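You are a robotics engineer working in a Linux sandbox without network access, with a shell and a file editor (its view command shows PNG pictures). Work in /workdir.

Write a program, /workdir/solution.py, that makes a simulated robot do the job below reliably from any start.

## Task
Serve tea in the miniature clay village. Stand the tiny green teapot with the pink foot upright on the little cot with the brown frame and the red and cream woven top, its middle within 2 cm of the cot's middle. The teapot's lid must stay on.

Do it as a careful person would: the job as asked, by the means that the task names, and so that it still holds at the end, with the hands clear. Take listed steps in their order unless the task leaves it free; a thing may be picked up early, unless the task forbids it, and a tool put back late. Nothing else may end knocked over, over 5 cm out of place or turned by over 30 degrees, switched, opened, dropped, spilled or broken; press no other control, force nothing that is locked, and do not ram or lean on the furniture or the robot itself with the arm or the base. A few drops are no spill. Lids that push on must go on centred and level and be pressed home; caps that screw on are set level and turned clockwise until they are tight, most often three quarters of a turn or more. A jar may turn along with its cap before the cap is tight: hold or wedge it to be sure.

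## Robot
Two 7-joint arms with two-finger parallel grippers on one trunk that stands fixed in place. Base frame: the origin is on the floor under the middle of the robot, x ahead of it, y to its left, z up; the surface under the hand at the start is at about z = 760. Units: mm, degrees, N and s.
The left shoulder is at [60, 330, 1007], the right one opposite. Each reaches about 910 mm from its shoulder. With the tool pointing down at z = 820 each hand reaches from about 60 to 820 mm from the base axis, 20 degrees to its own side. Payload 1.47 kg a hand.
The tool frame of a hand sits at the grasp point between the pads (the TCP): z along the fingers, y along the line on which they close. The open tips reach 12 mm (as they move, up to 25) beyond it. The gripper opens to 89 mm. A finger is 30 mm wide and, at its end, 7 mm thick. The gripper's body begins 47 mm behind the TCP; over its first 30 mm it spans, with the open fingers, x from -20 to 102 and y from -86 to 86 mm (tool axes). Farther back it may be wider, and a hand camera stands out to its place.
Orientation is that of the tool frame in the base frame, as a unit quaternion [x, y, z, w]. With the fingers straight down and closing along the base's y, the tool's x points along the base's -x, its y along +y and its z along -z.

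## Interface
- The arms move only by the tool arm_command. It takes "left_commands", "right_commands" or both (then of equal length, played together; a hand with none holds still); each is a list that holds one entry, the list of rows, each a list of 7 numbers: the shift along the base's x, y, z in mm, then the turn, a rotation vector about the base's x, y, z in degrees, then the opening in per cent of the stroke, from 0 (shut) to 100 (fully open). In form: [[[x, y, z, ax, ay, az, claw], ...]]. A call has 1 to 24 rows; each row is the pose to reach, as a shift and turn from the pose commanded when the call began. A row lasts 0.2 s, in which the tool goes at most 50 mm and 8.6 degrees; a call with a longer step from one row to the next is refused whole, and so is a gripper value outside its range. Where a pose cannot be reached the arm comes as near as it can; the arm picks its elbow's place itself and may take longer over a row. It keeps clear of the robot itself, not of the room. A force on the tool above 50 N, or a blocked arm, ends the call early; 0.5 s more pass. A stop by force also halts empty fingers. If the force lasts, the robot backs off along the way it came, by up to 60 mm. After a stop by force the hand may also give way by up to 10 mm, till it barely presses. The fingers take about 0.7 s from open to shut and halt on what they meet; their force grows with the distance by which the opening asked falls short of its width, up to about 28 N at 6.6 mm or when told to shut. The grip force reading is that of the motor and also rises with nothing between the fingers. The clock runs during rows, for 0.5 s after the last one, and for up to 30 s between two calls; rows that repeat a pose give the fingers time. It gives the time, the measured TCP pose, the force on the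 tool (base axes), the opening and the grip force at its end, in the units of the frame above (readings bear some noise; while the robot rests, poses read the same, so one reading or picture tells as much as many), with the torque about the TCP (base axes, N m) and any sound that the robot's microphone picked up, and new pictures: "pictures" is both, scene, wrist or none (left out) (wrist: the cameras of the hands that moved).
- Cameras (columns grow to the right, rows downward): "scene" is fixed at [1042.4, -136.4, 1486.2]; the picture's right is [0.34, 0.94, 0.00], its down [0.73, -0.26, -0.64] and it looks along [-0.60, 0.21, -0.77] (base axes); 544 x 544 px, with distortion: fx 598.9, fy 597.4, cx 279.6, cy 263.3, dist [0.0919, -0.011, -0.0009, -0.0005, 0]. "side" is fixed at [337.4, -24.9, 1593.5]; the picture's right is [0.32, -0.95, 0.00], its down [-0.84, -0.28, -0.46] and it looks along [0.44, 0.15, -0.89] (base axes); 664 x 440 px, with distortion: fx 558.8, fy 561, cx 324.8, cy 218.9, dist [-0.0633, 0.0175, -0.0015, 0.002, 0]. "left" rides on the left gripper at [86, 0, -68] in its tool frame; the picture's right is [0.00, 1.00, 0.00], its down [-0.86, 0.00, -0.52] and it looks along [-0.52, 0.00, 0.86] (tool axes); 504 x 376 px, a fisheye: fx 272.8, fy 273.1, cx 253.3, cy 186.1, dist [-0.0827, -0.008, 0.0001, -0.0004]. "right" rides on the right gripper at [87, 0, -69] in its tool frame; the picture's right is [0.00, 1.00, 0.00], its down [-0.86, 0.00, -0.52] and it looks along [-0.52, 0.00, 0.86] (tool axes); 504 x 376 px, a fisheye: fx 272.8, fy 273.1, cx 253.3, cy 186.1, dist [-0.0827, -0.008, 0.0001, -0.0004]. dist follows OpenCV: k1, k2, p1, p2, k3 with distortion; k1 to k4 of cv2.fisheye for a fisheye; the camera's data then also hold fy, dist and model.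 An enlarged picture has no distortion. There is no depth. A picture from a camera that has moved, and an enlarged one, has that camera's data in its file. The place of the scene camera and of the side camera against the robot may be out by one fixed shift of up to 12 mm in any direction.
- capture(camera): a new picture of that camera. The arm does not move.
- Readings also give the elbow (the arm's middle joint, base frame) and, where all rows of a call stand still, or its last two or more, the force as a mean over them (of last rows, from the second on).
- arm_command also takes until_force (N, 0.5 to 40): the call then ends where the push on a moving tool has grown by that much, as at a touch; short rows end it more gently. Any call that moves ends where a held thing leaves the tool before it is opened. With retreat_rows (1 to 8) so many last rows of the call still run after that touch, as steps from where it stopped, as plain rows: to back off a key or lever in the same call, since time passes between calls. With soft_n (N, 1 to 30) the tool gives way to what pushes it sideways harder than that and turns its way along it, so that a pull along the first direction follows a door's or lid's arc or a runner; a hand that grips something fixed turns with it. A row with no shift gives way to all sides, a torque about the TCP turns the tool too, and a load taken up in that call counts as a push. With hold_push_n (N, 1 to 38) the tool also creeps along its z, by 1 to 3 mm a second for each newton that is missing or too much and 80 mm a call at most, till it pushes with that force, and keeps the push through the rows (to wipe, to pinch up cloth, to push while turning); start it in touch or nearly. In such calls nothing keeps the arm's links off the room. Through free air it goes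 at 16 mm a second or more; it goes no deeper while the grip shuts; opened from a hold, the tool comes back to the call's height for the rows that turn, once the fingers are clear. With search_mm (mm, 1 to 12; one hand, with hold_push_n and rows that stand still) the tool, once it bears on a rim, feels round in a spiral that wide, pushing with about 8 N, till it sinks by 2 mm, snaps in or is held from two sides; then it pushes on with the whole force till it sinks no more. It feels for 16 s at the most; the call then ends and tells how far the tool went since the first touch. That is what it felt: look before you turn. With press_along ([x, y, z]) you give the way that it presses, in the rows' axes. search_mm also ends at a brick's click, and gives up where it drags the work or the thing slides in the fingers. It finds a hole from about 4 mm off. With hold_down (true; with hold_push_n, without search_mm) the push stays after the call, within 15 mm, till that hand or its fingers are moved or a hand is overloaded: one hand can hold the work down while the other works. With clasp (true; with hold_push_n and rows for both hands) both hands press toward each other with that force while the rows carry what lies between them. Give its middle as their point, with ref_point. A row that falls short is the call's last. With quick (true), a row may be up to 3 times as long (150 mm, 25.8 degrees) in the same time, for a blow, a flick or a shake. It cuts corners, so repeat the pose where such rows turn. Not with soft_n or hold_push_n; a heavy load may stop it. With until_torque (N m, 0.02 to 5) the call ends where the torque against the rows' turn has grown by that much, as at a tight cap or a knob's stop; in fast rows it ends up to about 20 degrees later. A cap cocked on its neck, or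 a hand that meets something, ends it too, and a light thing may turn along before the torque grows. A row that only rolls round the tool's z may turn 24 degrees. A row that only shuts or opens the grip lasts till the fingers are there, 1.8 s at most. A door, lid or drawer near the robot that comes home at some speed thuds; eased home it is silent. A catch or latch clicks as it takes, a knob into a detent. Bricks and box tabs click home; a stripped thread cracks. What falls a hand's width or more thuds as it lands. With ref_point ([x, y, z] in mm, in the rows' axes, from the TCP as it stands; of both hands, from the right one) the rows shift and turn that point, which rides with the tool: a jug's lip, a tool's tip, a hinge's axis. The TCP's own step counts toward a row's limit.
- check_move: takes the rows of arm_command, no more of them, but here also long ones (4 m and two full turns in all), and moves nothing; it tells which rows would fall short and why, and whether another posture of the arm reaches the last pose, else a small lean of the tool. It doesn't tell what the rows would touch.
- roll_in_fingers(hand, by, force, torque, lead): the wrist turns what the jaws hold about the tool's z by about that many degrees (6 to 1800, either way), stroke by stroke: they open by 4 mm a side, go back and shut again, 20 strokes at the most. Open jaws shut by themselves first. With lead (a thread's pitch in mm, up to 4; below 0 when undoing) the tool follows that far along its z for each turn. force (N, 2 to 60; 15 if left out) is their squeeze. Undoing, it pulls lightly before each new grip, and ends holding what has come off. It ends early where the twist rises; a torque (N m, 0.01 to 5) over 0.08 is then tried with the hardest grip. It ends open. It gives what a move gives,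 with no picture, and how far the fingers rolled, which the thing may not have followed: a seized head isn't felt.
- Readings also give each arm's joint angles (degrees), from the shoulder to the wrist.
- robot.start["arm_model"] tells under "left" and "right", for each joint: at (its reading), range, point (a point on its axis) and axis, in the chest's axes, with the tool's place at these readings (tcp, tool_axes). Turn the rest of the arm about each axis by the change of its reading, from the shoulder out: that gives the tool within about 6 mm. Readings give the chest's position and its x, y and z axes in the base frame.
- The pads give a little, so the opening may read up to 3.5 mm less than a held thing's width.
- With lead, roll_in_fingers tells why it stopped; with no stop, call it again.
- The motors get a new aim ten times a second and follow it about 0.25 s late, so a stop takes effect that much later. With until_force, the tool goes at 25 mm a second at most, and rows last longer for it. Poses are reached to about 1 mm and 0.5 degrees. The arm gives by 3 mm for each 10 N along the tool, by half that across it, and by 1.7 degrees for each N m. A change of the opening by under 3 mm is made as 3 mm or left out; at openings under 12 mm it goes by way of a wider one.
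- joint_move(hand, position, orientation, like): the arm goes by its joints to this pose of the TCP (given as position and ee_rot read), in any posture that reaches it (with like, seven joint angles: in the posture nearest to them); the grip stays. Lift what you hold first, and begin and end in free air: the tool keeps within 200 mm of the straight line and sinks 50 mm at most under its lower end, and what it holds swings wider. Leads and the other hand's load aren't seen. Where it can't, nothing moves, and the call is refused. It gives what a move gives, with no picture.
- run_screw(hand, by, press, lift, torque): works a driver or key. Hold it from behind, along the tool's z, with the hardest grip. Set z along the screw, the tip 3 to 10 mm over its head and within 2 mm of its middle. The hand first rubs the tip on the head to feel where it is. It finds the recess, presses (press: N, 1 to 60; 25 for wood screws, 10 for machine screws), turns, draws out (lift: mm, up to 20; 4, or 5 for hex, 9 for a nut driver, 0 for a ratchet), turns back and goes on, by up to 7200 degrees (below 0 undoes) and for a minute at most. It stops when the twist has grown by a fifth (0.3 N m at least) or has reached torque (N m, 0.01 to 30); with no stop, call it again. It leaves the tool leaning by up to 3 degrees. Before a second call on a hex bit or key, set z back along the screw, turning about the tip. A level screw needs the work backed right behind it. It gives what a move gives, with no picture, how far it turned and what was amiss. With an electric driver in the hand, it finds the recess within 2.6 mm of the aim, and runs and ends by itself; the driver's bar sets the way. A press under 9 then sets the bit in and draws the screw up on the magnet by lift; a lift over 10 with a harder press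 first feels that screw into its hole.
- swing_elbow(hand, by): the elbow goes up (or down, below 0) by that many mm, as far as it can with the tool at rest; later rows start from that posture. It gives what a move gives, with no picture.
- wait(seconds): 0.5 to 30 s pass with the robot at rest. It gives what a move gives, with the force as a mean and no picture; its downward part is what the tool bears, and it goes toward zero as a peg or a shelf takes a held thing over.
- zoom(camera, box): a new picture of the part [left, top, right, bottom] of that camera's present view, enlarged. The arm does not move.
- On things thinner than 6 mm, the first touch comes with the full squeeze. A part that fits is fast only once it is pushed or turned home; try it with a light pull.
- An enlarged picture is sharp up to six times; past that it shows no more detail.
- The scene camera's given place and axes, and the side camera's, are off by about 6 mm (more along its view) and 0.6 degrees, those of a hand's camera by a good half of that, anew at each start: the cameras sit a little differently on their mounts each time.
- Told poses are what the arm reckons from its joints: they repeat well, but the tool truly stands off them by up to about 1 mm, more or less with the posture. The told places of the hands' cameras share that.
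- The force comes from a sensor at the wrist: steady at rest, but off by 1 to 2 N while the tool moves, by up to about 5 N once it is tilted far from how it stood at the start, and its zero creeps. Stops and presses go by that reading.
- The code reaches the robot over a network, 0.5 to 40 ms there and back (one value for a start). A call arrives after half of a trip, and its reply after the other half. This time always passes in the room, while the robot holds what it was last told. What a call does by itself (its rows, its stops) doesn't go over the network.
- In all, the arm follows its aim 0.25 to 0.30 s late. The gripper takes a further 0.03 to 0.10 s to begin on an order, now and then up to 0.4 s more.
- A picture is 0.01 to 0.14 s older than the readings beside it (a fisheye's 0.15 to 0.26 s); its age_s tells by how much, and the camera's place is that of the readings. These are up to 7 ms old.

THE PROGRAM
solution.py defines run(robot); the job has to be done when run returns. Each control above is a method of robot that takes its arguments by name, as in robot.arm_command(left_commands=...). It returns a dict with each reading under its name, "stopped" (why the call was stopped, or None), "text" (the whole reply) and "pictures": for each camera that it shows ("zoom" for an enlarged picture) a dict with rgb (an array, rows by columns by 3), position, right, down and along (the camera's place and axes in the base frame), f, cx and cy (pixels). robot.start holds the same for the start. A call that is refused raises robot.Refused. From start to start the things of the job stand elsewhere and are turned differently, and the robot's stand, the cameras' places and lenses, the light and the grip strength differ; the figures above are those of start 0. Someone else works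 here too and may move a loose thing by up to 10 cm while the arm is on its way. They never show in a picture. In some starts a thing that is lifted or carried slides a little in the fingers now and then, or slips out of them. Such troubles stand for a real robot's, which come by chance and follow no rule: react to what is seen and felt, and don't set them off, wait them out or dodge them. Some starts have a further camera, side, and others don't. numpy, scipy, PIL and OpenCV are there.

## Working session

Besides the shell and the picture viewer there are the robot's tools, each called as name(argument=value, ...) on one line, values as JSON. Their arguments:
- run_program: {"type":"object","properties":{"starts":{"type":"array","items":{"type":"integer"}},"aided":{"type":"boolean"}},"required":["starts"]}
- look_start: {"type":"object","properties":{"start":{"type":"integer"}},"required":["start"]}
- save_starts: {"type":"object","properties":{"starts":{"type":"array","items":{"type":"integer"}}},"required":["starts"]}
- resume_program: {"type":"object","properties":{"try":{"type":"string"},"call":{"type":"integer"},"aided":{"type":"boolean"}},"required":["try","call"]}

Start 0 reads:
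t: 0.0
left_position: [416.9, 200.8, 1071.4]
left_ee_rot: [0.0, 1.0, 0.0, 0.0]
left_force: [0.0, 0.0, 0.0]
left_wrist_torque: [0.0, 0.0, 0.0]
left_grip_width: 88.8
left_grip_force: 0.0
left_joint angles: [37.9, -20.1, -14.9, 119.2, -5.2, 80.3, -155.3]
left_elbow: [25.8, 373.0, 1300.1]
right_position: [448.3, -114.9, 1054.2]
right_ee_rot: [0.001, 1.0, 0.0, 0.0]
right_force: [0.0, 0.0, 0.0]
right_wrist_torque: [0.0, 0.0, 0.0]
right_grip_width: 88.8
right_grip_force: 0.0
right_joint angles: [36.6, -7.0, -7.2, 110.2, -0.9, 76.8, -150.1]
right_elbow: [77.1, -326.0, 1303.9]
chest position: [0.1, 0.0, 1007.0]
chest axes: [[1.0, -0.0002, 0.0], [0.0002, 1.0, 0.0], [0.0, 0.0, 1.0]]
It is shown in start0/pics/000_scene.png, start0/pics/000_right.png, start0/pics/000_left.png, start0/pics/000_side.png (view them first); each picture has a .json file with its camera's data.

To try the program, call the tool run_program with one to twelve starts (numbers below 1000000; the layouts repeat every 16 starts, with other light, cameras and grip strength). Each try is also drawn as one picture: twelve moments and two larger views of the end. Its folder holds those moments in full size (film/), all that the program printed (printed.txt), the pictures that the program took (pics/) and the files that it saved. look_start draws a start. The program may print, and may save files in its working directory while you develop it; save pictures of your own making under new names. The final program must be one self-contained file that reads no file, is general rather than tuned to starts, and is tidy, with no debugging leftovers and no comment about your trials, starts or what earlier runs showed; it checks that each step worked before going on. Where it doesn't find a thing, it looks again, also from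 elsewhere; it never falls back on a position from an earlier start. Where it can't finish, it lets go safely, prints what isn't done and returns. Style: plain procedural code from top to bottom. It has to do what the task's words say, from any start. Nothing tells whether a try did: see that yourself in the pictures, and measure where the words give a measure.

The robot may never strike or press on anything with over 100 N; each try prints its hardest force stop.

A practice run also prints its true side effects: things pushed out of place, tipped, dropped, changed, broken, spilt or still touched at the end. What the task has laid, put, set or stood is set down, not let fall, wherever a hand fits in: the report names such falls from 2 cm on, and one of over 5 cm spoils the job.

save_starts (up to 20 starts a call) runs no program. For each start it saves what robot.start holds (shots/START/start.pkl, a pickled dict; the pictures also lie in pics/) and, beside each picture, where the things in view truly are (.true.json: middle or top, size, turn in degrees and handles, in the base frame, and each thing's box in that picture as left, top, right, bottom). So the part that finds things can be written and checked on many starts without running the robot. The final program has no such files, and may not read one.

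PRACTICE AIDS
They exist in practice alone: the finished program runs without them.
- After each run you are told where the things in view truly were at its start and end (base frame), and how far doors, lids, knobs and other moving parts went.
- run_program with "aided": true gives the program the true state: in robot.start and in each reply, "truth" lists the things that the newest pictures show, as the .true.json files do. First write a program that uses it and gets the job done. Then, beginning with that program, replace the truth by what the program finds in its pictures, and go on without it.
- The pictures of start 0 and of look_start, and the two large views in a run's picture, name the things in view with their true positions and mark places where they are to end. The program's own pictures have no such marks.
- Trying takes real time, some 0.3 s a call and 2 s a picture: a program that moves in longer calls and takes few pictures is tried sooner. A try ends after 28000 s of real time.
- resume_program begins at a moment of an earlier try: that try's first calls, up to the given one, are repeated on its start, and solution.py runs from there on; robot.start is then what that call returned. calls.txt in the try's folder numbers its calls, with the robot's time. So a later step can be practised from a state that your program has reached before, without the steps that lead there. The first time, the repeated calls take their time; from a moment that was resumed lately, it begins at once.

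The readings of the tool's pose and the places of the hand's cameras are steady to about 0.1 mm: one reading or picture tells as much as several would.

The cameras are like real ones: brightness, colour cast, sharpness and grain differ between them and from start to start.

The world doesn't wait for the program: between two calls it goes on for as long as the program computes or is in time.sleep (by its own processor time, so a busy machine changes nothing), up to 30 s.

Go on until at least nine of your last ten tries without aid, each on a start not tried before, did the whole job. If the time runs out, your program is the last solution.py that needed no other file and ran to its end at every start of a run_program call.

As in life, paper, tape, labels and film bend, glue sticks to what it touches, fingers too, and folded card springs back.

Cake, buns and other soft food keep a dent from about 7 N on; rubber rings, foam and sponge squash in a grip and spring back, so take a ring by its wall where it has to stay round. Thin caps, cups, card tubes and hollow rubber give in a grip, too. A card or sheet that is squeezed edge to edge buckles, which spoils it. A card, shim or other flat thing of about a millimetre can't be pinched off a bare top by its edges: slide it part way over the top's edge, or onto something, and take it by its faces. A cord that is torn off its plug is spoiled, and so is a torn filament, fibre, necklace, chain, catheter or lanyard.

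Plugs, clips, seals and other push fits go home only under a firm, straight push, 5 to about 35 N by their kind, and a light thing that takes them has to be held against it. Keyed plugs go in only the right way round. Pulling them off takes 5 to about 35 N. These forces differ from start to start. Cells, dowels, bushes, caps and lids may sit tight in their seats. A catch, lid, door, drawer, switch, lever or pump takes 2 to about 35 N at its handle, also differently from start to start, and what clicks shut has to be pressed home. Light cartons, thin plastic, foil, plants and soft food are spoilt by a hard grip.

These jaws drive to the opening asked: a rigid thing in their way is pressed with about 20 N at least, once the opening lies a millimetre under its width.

```bash
cd /workdir; ls -laR . | head -50; cat start0/pics/*.json; nproc; python3 -c "import cv2, numpy, scipy; print(cv2.__version__, numpy.__version__, scipy.__version__)"; pip list 2>/dev/null
```

```text
.:
total 16
drwxr-xr-x  4 agent agent 4096 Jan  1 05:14 .
drwxr-xr-x 22 root  root  4096 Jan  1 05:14 ..
drwxr-xr-x  2 agent agent 4096 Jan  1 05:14 pics
drwxr-xr-x  3 agent agent 4096 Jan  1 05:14 start0

./pics:
total 8
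drwxr-xr-x 2 agent agent 4096 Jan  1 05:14 .
drwxr-xr-x 4 agent agent 4096 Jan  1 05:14 ..

./start0:
total 12
drwxr-xr-x 3 agent agent 4096 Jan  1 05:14 .
drwxr-xr-x 4 agent agent 4096 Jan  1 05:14 ..
drwxr-xr-x 2 agent agent 4096 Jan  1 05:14 pics

./start0/pics:
total 1364
drwxr-xr-x 2 agent agent   4096 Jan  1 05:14 .
drwxr-xr-x 3 agent agent   4096 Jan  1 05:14 ..
-rw-r--r-- 1 agent agent    270 Jan  1  1970 000_left.json
-rw-r--r-- 1 agent agent 214935 Jan  1  1970 000_left.png
-rw-r--r-- 1 agent agent    272 Jan  1  1970 000_right.json
-rw-r--r-- 1 agent agent 263534 Jan  1  1970 000_right.png
-rw-r--r-- 1 agent agent    276 Jan  1  1970 000_scene.json
-rw-r--r-- 1 agent agent 392243 Jan  1  1970 000_scene.png
-rw-r--r-- 1 agent agent    274 Jan  1  1970 000_side.json
-rw-r--r-- 1 agent agent 491680 Jan  1  1970 000_side.png
{"position": [330.7, 200.4, 1139.3], "right": [0.0024, 1.0, -0.0002], "down": [0.855, -0.0019, 0.5186], "along": [0.5186, -0.0013, -0.855], "f": 272.8, "cx": 253.3, "cy": 186.1, "fy": 273.1, "dist": [-0.0827, -0.008, 0.0001, -0.0004], "model": "fisheye", "age_s": 0.242}{"position": [361.2, -114.3, 1124.1], "right": [0.004, 1.0, -0.0002], "down": [0.8556, -0.0034, 0.5175], "along": [0.5175, -0.0022, -0.8557], "f": 272.8, "cx": 253.3, "cy": 186.1, "fy": 273.1, "dist": [-0.0827, -0.008, 0.0001, -0.0004], "model": "fisheye", "age_s": 0.189}{"position": [1042.4, -136.4, 1486.2], "right": [0.3381, 0.9411, 0.0], "down": [0.7269, -0.2611, -0.6351], "along": [-0.5977, 0.2147, -0.7724], "f": 598.9, "cx": 279.6, "cy": 263.3, "fy": 597.4, "dist": [0.0919, -0.011, -0.0009, -0.0005, 0], "model": "radial", "age_s": 0.065}{"position": [337.4, -24.9, 1593.5], "right": [0.3203, -0.9473, 0.0], "down": [-0.8395, -0.2838, -0.4633], "along": [0.4389, 0.1484, -0.8862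], "f": 558.8, "cx": 324.8, "cy": 218.9, "fy": 561.0, "dist": [-0.0633, 0.0175, -0.0015, 0.002, 0], "model": "radial", "age_s": 0.087}2
4.12.0 2.3.5 1.16.1
```

View /workdir/start0/pics/000_scene.png

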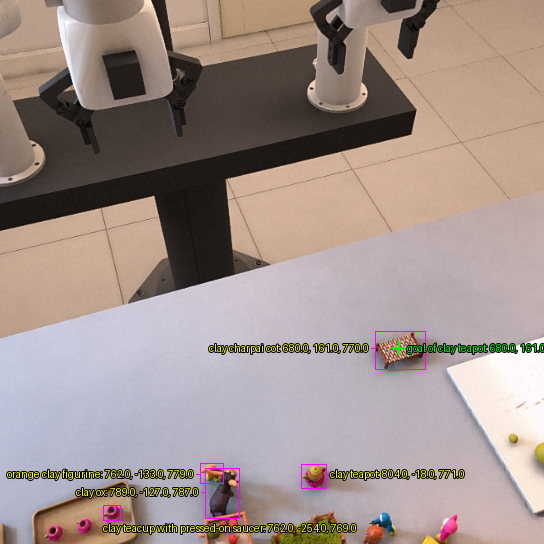

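View /workdir/start0/pics/000_right.png

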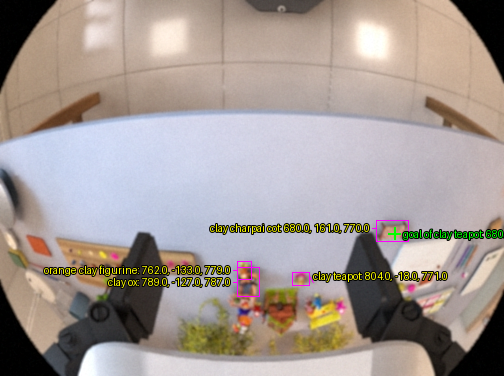

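View /workdir/start0/pics/000_left.png

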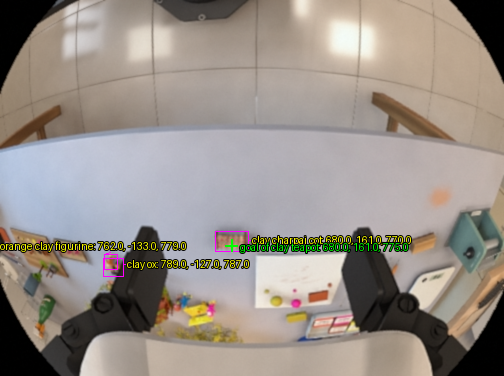

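View /workdir/start0/pics/000_side.png

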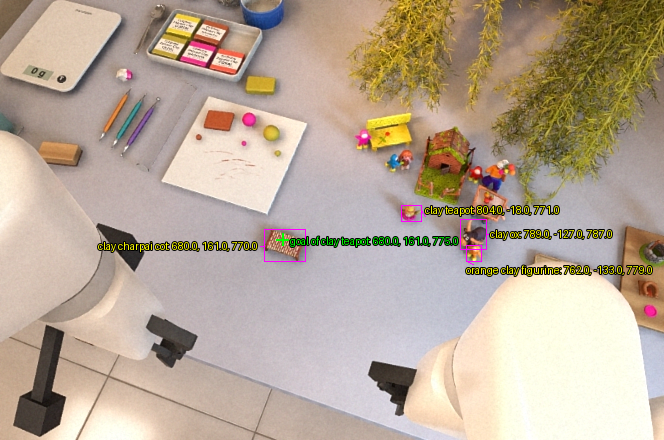

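save_starts(starts=[0,1,2,3,4,5,6,7,8,9,10,11,12,13,14,15])

```text
shots/0: start.pkl, pics/000_scene.true.json, pics/000_right.true.json, pics/000_left.true.json, pics/000_side.true.json
shots/1: start.pkl, pics/000_scene.true.json, pics/000_right.true.json, pics/000_left.true.json, pics/000_side.true.json
shots/2: start.pkl, pics/000_scene.true.json, pics/000_right.true.json, pics/000_left.true.json, pics/000_side.true.json
shots/3: start.pkl, pics/000_scene.true.json, pics/000_right.true.json, pics/000_left.true.json, pics/000_side.true.json
shots/4: start.pkl, pics/000_scene.true.json, pics/000_right.true.json, pics/000_left.true.json, pics/000_side.true.json
shots/5: start.pkl, pics/000_scene.true.json, pics/000_right.true.json, pics/000_left.true.json, pics/000_side.true.json
shots/6: start.pkl, pics/000_scene.true.json, pics/000_right.true.json, pics/000_left.true.json, pics/000_side.true.json
shots/7: start.pkl, pics/000_scene.true.json, pics/000_right.true.json, pics/000_left.true.json, pics/000_side.true.json
shots/8: start.pkl, pics/000_scene.true.json, pics/000_right.true.json, pics/000_left.true.json, pics/000_side.true.json
shots/9: start.pkl, pics/000_scene.true.json, pics/000_right.true.json, pics/000_left.true.json, pics/000_side.true.json
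shots/10: start.pkl, pics/000_scene.true.json, pics/000_right.true.json, pics/000_left.true.json, pics/000_side.true.json
shots/11: start.pkl, pics/000_scene.true.json, pics/000_right.true.json, pics/000_left.true.json, pics/000_side.true.json
shots/12: start.pkl, pics/000_scene.true.json, pics/000_right.true.json, pics/000_left.true.json, pics/000_side.true.json
shots/13: start.pkl, pics/000_scene.true.json, pics/000_right.true.json, pics/000_left.true.json, pics/000_side.true.json
shots/14: start.pkl, pics/000_scene.true.json, pics/000_right.true.json, pics/000_left.true.json, pics/000_side.true.json
shots/15: start.pkl, pics/000_scene.true.json, pics/000_right.true.json, pics/000_left.true.json, pics/000_side.true.json
```

```bash
cd /workdir; ls shots/0/pics; cat shots/0/pics/000_scene.true.json; echo; cat shots/0/pics/000_side.true.json; echo; python3 -c "
import pickle
s=pickle.load(open('shots/0/start.pkl','rb'))
for k,v in s.items():
    if k=='pictures':
        for c,p in v.items(): print(c,{a:(b if a!='rgb' else b.shape) for a,b in p.items()})
    else: print(k,repr(v))
"
```

```text
000_left.json
000_left.png
000_left.true.json
000_right.json
000_right.png
000_right.true.json
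000_scene.json
000_scene.png
000_scene.true.json
000_side.json
000_side.png
000_side.true.json
{"time_s": 0.0, "things": [{"name": "clay teapot", "centre": [804.0, -18.0, 771.0], "size": [34.0, 24.0, 23.0], "yaw": -86.0, "tilt": 0, "foot_top_z": [760.0, 783.0], "box": [301, 464, 326, 488]}, {"name": "clay cot", "top": [680.0, 161.0, 775.0], "size": [46.0, 24.0], "yaw": -90.0}, {"name": "clay charpai cot", "centre": [680.0, 161.0, 770.0], "size": [59.0, 35.0, 19.0], "yaw": -90.0, "tilt": 0, "foot_top_z": [760.0, 779.0], "box": [375, 331, 425, 369]}, {"name": "orange clay figurine", "centre": [762.0, -133.0, 779.0], "size": [26.0, 15.0, 38.0], "yaw": -90.0, "tilt": 0, "foot_top_z": [760.0, 798.0], "box": [200, 463, 223, 483]}, {"name": "clay ox", "centre": [789.0, -127.0, 787.0], "size": [42.0, 47.0, 54.0], "yaw": -90.0, "tilt": 0, "foot_top_z": [760.0, 814.0], "box": [205, 468, 239, 518]}, {"name": "clay teacup with pressed-on saucer", "centre": [762.0, -254.0, 769.0], "size": [18.0, 15.0, 10.0], "yaw": -78.0, "tilt": 0, "foot_top_z": [764.0, 774.0], "box": [103, 505, 120, 520]}]}
{"time_s": 0.0, "things": [{"name": "clay teapot", "centre": [804.0, -18.0, 771.0], "size": [34.0, 24.0, 23.0], "yaw": -86.0, "tilt": 0, "foot_top_z": [760.0, 783.0], "box": [401, 205, 421, 221]}, {"name": "clay cot", "top": [680.0, 161.0, 775.0], "size": [46.0, 24.0], "yaw": -90.0}, {"name": "clay charpai cot", "centre": [680.0, 161.0, 770.0], "size": [59.0, 35.0, 19.0], "yaw": -90.0, "tilt": 0, "foot_top_z": [760.0, 779.0], "box": [264, 229, 305, 261]}, {"name": "orange clay figurine", "centre": [762.0, -133.0, 779.0], "size": [26.0, 15.0, 38.0], "yaw": -90.0, "tilt": 0, "foot_top_z": [760.0, 798.0], "box": [466, 245, 481, 261]}, {"name": "clay ox", "centre": [789.0, -127.0, 787.0], "size": [42.0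, 47.0, 54.0], "yaw": -90.0, "tilt": 0, "foot_top_z": [760.0, 814.0], "box": [460, 219, 486, 249]}, {"name": "clay teacup with pressed-on saucer", "centre": [762.0, -254.0, 769.0], "size": [18.0, 15.0, 10.0], "yaw": -78.0, "tilt": 0, "foot_top_z": [764.0, 774.0]}]}
stopped None
text 't: 0.0\nleft_position: [416.9, 200.8, 1071.4]\nleft_ee_rot: [0.0, 1.0, 0.0, 0.0]\nleft_force: [0.0, 0.0, 0.0]\nleft_wrist_torque: [0.0, 0.0, 0.0]\nleft_grip_width: 88.8\nleft_grip_force: 0.0\nleft_joint angles: [37.9, -20.1, -14.9, 119.2, -5.2, 80.3, -155.3]\nleft_elbow: [25.8, 373.0, 1300.1]\nright_position: [448.3, -114.9, 1054.2]\nright_ee_rot: [0.001, 1.0, 0.0, 0.0]\nright_force: [0.0, 0.0, 0.0]\nright_wrist_torque: [0.0, 0.0, 0.0]\nright_grip_width: 88.8\nright_grip_force: 0.0\nright_joint angles: [36.6, -7.0, -7.2, 110.2, -0.9, 76.8, -150.1]\nright_elbow: [77.1, -326.0, 1303.9]\nchest position: [0.1, 0.0, 1007.0]\nchest axes: [[1.0, -0.0002, 0.0], [0.0002, 1.0, 0.0], [0.0, 0.0, 1.0]]'
t 0.0
left_position [416.9, 200.8, 1071.4]
left_ee_rot [0.0, 1.0, 0.0, 0.0]
left_force [0.0, 0.0, 0.0]
left_wrist_torque [0.0, 0.0, 0.0]
left_grip_width 88.8
left_grip_force 0.0
left_joint angles [37.9, -20.1, -14.9, 119.2, -5.2, 80.3, -155.3]
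left_elbow [25.8, 373.0, 1300.1]
right_position [448.3, -114.9, 1054.2]
right_ee_rot [0.001, 1.0, 0.0, 0.0]
right_force [0.0, 0.0, 0.0]
right_wrist_torque [0.0, 0.0, 0.0]
right_grip_width 88.8
right_grip_force 0.0
right_joint angles [36.6, -7.0, -7.2, 110.2, -0.9, 76.8, -150.1]
right_elbow [77.1, -326.0, 1303.9]
chest position [0.1, 0.0, 1007.0]
chest axes [[1.0, -0.0002, 0.0], [0.0002, 1.0, 0.0], [0.0, 0.0, 1.0]]
scene {'position': array([1042.4, -136.4, 1486.2]), 'right': array([0.3381, 0.9411, 0.    ]), 'down': array([ 0.7269, -0.2611, -0.6351]), 'along': array([-0.5977,  0.2147, -0.7724]), 'f': 598.9, 'cx': 279.6, 'cy': 263.3, 'fy': 597.4, 'dist': array([ 0.0919, -0.011 , -0.0009, -0.0005,  0.    ]), 'model': 'radial', 'age_s': 0.065, 'rgb': (544, 544, 3)}
right {'position': array([ 361.2, -114.3, 1124.1]), 'right': array([ 4.e-03,  1.e+00, -2.e-04]), 'down': array([ 0.8556, -0.0034,  0.5175]), 'along': array([ 0.5175, -0.0022, -0.8557]), 'f': 272.8, 'cx': 253.3, 'cy': 186.1, 'fy': 273.1, 'dist': array([-0.0827, -0.008 ,  0.0001, -0.0004]), 'model': 'fisheye', 'age_s': 0.189, 'rgb': (376, 504, 3)}
left {'position': array([ 330.7,  200.4, 1139.3]), 'right': array([ 2.4e-03,  1.0e+00, -2.0e-04]), 'down': array([ 0.855 , -0.0019,  0.5186]), 'along': array([ 0.5186, -0.0013, -0.855 ]), 'f': 272.8, 'cx': 253.3, 'cy': 186.1, 'fy': 273.1, 'dist': array([-0.0827, -0.008 ,  0.0001, -0.0004]), 'model': 'fisheye', 'age_s': 0.242, 'rgb': (376, 504, 3)}
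side {'position': array([ 337.4,  -24.9, 1593.5]), 'right': array([ 0.3203, -0.9473,  0.    ]), 'down': array([-0.8395, -0.2838, -0.4633]), 'along': array([ 0.4389,  0.1484, -0.8862]), 'f': 558.8, 'cx': 324.8, 'cy': 218.9, 'fy': 561.0, 'dist': array([-0.0633,  0.0175, -0.0015,  0.002 ,  0.    ]), 'model': 'radial', 'age_s': 0.087, 'rgb': (440, 664, 3)}
arm_model {'left': {'at': [37.93, -20.13, -14.92, 119.19, -5.16, 80.34, -155.29], 'range': [[-175.0, 175.0], [-116.0, 118.0], [-175.0, 175.0], [-3.0, 181.0], [-175.0, 175.0], [-95.0, 178.0], [-175.0, 175.0]], 'point': [[60.0, 330.0, 0.0], [60.0, 330.0, 0.0], [-19.5, 392.0, 275.1], [26.3, 373.4, 292.6], [347.7, 233.0, 311.3], [347.7, 233.0, 311.3], [416.7, 201.1, 214.3]], 'axis': [[0.0, 0.0, -1.0], [0.6146, 0.7888, 0.0], [0.2715, -0.2115, -0.9389], [0.4032, 0.9108, -0.0886], [-0.8953, 0.4126, 0.1676], [0.4186, 0.9082, 0.0], [-0.0002, 0.0001, 1.0]], 'slides': [False, False, False, False, False, False, False], 'tcp': [416.7, 201.1, 64.5], 'tool_axes': [[-1.0, 0.0007, -0.0002], [0.0007, 1.0, -0.0001], [0.0002, -0.0001, -1.0]]}, 'right': {'at': [36.63, -6.95, -7.16, 110.15, -0.88, 76.78, -150.15], 'range': [[-175.0, 175.0], [-116.0, 118.0], [-175.0, 175.0], [-3.0, 181.0], [-175.0, 175.0], [-95.0, 178.0], [-175.0, 175.0]], 'point': [[60.0, -330.0, 0.0], [60.0, -330.0, 0.0], [31.5, -351.2, 290.8], [76.9, -325.6, 297.2], [382.5, -152.5, 294.1], [382.5, -152.5, 294.1], [448.4, -114.8, 197.0]], 'axis': [[0.0, 0.0, 1.0], [-0.5966, 0.8025, 0.0], [-0.0972, -0.0722, 0.9926], [-0.4927, 0.8701, 0.0151], [0.8453, 0.4826, -0.2292], [-0.4958, 0.8684, 0.0002], [-0.0006, -0.0001, -1.0]], 'slides': [False, False, False, False, False, False, False], 'tcp': [448.3, -114.8, 47.2], 'tool_axes': [[-1.0, 0.0022, 0.0006], [0.0022, 1.0, -0.0001], [-0.0006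, -0.0001, -1.0]]}}
```

```bash
cd /workdir; python3 -c "
import pickle,json,glob
for i in range(16):
    s=pickle.load(open(f'shots/{i}/start.pkl','rb'))
    print(i,s['left_position'],s['right_position'],s['chest position'], {c:(p['rgb'].shape[:2],[round(x) for x in p['position']],round(p['f'])) for c,p in s['pictures'].items() if c in('scene','side')})
    seen={}
    for f in glob.glob(f'shots/{i}/pics/*.true.json'):
        d=json.load(open(f))
        print('   ',f, str(d)[:0])
"
```

```text
0 [416.9, 200.8, 1071.4] [448.3, -114.9, 1054.2] [0.1, 0.0, 1007.0] {'scene': ((544, 544), [1042, -136, 1486], 599), 'side': ((440, 664), [337, -25, 1594], 559)}
    shots/0/pics/000_side.true.json 
    shots/0/pics/000_scene.true.json 
    shots/0/pics/000_right.true.json 
    shots/0/pics/000_left.true.json 
1 [423.6, 186.8, 1013.4] [444.4, -248.7, 987.2] [-0.1, -0.2, 1007.2] {'scene': ((544, 544), [1180, -59, 1408], 742), 'side': ((440, 664), [474, -108, 1648], 544)}
    shots/1/pics/000_side.true.json 
    shots/1/pics/000_scene.true.json 
    shots/1/pics/000_right.true.json 
    shots/1/pics/000_left.true.json 
2 [463.0, 181.7, 977.1] [424.3, -184.7, 1016.7] [-0.0, -0.1, 1007.0] {'scene': ((544, 544), [1094, 325, 1352], 697), 'side': ((440, 664), [836, -148, 1594], 503)}
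    shots/2/pics/000_side.true.json 
    shots/2/pics/000_scene.true.json 
    shots/2/pics/000_right.true.json 
    shots/2/pics/000_left.true.json 
3 [453.4, 226.8, 968.9] [434.5, -159.1, 1030.5] [-0.0, -0.1, 1007.1] {'scene': ((544, 544), [739, 469, 1492], 656), 'side': ((440, 664), [390, -108, 1596], 559)}
    shots/3/pics/000_side.true.json 
    shots/3/pics/000_scene.true.json 
    shots/3/pics/000_right.true.json 
    shots/3/pics/000_left.true.json 
4 [455.9, 195.4, 973.0] [419.1, -197.7, 1026.8] [-0.0, 0.1, 1007.0] {'scene': ((544, 544), [970, 330, 1473], 705), 'side': ((440, 664), [514, -97, 1644], 559)}
    shots/4/pics/000_side.true.json 
    shots/4/pics/000_scene.true.json 
    shots/4/pics/000_right.true.json 
    shots/4/pics/000_left.true.json 
5 [573.4, 186.0, 977.7] [441.4, -139.8, 1049.9] [-0.1, 0.1, 1007.0] {'scene': ((544, 544), [1095, 315, 1364], 742), 'side': ((440, 664), [359, 54, 1582], 546)}
    shots/5/pics/000_side.true.json 
    shots/5/pics/000_scene.true.json 
    shots/5/pics/000_right.true.json 
    shots/5/pics/000_left.true.json 
6 [419.0, 331.2, 1048.8] [453.6, -91.3, 989.2] [0.1, -0.1, 1007.2] {'scene': ((544, 544), [968, -386, 1351], 669), 'side': ((440, 664), [914, 170, 1612], 556)}
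    shots/6/pics/000_side.true.json 
    shots/6/pics/000_scene.true.json 
    shots/6/pics/000_right.true.json 
    shots/6/pics/000_left.true.json 
7 [434.1, 162.2, 1066.8] [434.1, -159.1, 1067.0] [-0.0, 0.0, 1006.8] {'scene': ((544, 544), [999, -353, 1405], 645), 'side': ((440, 664), [369, 71, 1665], 397)}
    shots/7/pics/000_side.true.json 
    shots/7/pics/000_scene.true.json 
    shots/7/pics/000_right.true.json 
    shots/7/pics/000_left.true.json 
8 [409.8, 285.7, 1049.9] [454.8, -84.4, 1004.7] [-0.0, -0.1, 1007.1] {'scene': ((544, 544), [826, -422, 1374], 664), 'side': ((440, 664), [830, 178, 1619], 559)}
    shots/8/pics/000_side.true.json 
    shots/8/pics/000_scene.true.json 
    shots/8/pics/000_right.true.json 
    shots/8/pics/000_left.true.json 
9 [426.3, 178.7, 1000.9] [416.8, -201.7, 1077.1] [-0.1, 0.0, 1007.1] {'scene': ((544, 544), [985, 57, 1516], 665), 'side': ((440, 664), [644, -47, 1996], 559)}
    shots/9/pics/000_side.true.json 
    shots/9/pics/000_scene.true.json 
    shots/9/pics/000_right.true.json 
    shots/9/pics/000_left.true.json 
10 [428.5, 174.1, 1036.7] [369.8, -128.4, 1074.1] [0.1, 0.0, 1007.1] {'scene': ((544, 544), [690, 669, 1317], 642), 'side': ((440, 664), [740, 28, 1676], 416)}
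    shots/10/pics/000_side.true.json 
    shots/10/pics/000_scene.true.json 
    shots/10/pics/000_right.true.json 
    shots/10/pics/000_left.true.json 
11 [480.8, 214.0, 998.7] [432.1, -165.4, 1072.9] [0.2, -0.1, 1007.0] {'scene': ((544, 544), [937, -166, 1518], 606), 'side': ((440, 664), [384, 98, 1980], 559)}
    shots/11/pics/000_side.true.json 
    shots/11/pics/000_scene.true.json 
    shots/11/pics/000_right.true.json 
    shots/11/pics/000_left.true.json 
12 [490.6, 211.3, 991.8] [417.8, -198.8, 1055.7] [0.1, 0.2, 1006.8] {'scene': ((544, 544), [944, -429, 1364], 721), 'side': ((440, 664), [971, 9, 1921], 559)}
    shots/12/pics/000_side.true.json 
    shots/12/pics/000_scene.true.json 
    shots/12/pics/000_right.true.json 
    shots/12/pics/000_left.true.json 
13 [436.9, 151.3, 1048.9] [498.6, -287.5, 1019.1] [-0.0, -0.0, 1007.1] {'scene': ((544, 544), [864, -366, 1517], 644), 'side': ((440, 664), [386, 64, 1617], 440)}
    shots/13/pics/000_side.true.json 
    shots/13/pics/000_scene.true.json 
    shots/13/pics/000_right.true.json 
    shots/13/pics/000_left.true.json 
14 [376.5, 107.4, 1064.1] [602.9, -274.5, 967.3] [-0.0, 0.0, 1006.8] {'scene': ((544, 544), [998, -604, 1298], 742), 'side': ((440, 664), [707, -134, 1673], 559)}
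    shots/14/pics/000_side.true.json 
    shots/14/pics/000_scene.true.json 
    shots/14/pics/000_right.true.json 
    shots/14/pics/000_left.true.json 
15 [457.1, 200.2, 1045.5] [422.7, -188.7, 1029.4] [0.1, 0.2, 1007.0] {'scene': ((544, 544), [995, -460, 1299], 638), 'side': ((440, 664), [806, 36, 1629], 435)}
    shots/15/pics/000_side.true.json 
    shots/15/pics/000_scene.true.json 
    shots/15/pics/000_right.true.json 
    shots/15/pics/000_left.true.json 
```

```bash
cd /workdir; python3 -c "
import pickle,json,glob
for i in range(16):
    seen={}
    for f in sorted(glob.glob(f'shots/{i}/pics/*.true.json')):
        d=json.load(open(f))
        for t in d['things']:
            e=seen.setdefault(t['name']+str(t.get('centre',t.get('top'))),dict(t,cams=[]))
            if 'box' in t: e['cams'].append(f.split('_')[-1].split('.')[0])
    print(i)
    for k,t in seen.items():
        print('   ',t['name'],t.get('centre',t.get('top')),t['size'],t['yaw'],t.get('foot_top_z'),t['cams'])
"
python3 -c "
import pickle,numpy as np,cv2
for cam in ['scene','side','left','right']:
  for part in range(2):
    ims=[]
    for i in range(part*8,part*8+8):
        s=pickle.load(open(f'shots/{i}/start.pkl','rb'))
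        im=s['pictures'][cam]['rgb'][:,:,::-1].copy()
        cv2.putText(im,str(i),(5,25),0,0.9,(0,0,255),2)
        ims.append(im)
    cv2.imwrite(f'pics/all_{cam}{part}.png',np.vstack([np.hstack(ims[:4]),np.hstack(ims[4:])]))
"
```

```text
0
    clay teapot [804.0, -18.0, 771.0] [34.0, 24.0, 23.0] -86.0 [760.0, 783.0] ['right', 'scene', 'side']
    clay cot [680.0, 161.0, 775.0] [46.0, 24.0] -90.0 None []
    clay charpai cot [680.0, 161.0, 770.0] [59.0, 35.0, 19.0] -90.0 [760.0, 779.0] ['left', 'right', 'scene', 'side']
    orange clay figurine [762.0, -133.0, 779.0] [26.0, 15.0, 38.0] -90.0 [760.0, 798.0] ['left', 'right', 'scene', 'side']
    clay ox [789.0, -127.0, 787.0] [42.0, 47.0, 54.0] -90.0 [760.0, 814.0] ['left', 'right', 'scene', 'side']
    clay teacup with pressed-on saucer [762.0, -254.0, 769.0] [18.0, 15.0, 10.0] -78.0 [764.0, 774.0] ['scene']
1
    clay teapot [804.0, -18.0, 771.0] [34.0, 24.0, 23.0] -86.0 [760.0, 783.0] ['left', 'scene', 'side']
    clay cot [680.0, -107.0, 775.0] [46.0, 24.0] -90.0 None []
    clay charpai cot [680.0, -107.0, 770.0] [59.0, 35.0, 19.0] -90.0 [760.0, 779.0] ['left', 'right', 'scene', 'side']
    clay teacup with pressed-on saucer [762.0, -254.0, 769.0] [18.0, 15.0, 10.0] -78.0 [764.0, 774.0] ['left', 'right', 'scene', 'side']
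    clay teacup with pressed-on saucer [765.0, -286.0, 769.0] [17.0, 15.0, 11.0] -128.0 [764.0, 775.0] ['left', 'right', 'scene', 'side']
    clay teacup with pressed-on saucer [762.0, -318.0, 770.0] [18.0, 16.0, 12.0] -70.0 [764.0, 776.0] ['left', 'right', 'scene', 'side']
    small wooden tray [765.0, -285.0, 764.0] [110.0, 70.0, 9.0] -90.0 [760.0, 769.0] ['left', 'right', 'scene', 'side']
    orange clay figurine [762.0, -133.0, 779.0] [26.0, 15.0, 38.0] -90.0 [760.0, 798.0] ['left', 'right', 'scene', 'side']
    clay plate [757.0, -418.0, 769.0] [20.0, 20.0, 3.0] -90.0 [768.0, 771.0] ['left', 'side']
    clay ox [789.0, -127.0, 787.0] [42.0, 47.0, 54.0] -90.0 [760.0, 814.0] ['right', 'scene', 'side']
    clay plate [757.0, -452.0, 769.0] [20.0, 20.0, 3.0] -90.0 [768.0, 771.0] ['left', 'side']
    clay cooking stove [793.0, -412.0, 774.0] [30.0, 26.0, 11.0] -82.0 [768.0, 779.0] ['left', 'right', 'side']
    clay watermelon [834.0, -148.0, 804.0] [14.0, 13.0, 13.0] -90.0 [797.0, 810.0] ['right', 'scene', 'side']
    clay watermelon half [830.0, -136.0, 800.0] [9.0, 9.0, 6.0] -90.0 [797.0, 803.0] ['scene', 'side']
    clay watermelon half [833.0, -126.0, 800.0] [11.0, 11.0, 7.0] -90.0 [797.0, 804.0] ['scene', 'side']
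2
    clay teapot [804.0, -68.0, 771.0] [34.0, 24.0, 23.0] -86.0 [760.0, 783.0] ['right', 'scene', 'side']
    clay cot [680.0, -90.0, 775.0] [46.0, 24.0] -90.0 None []
    clay charpai cot [680.0, -90.0, 770.0] [59.0, 35.0, 19.0] -90.0 [760.0, 779.0] ['left', 'right', 'scene', 'side']
    orange clay figurine [762.0, -183.0, 779.0] [26.0, 15.0, 38.0] -90.0 [760.0, 798.0] ['left', 'right', 'scene', 'side']
    white work tile [825.0, 260.0, 763.0] [200.0, 200.0, 7.0] -90.0 [760.0, 767.0] ['left', 'right', 'scene', 'side']Traceback (most recent call last):
  File "<string>", line 12, in <module>
    print('   ',t['name'],t.get('centre',t.get('top')),t['size'],t['yaw'],t.get('foot_top_z'),t['cams'])
                                                       ~^^^^^^^^
KeyError: 'size'
```

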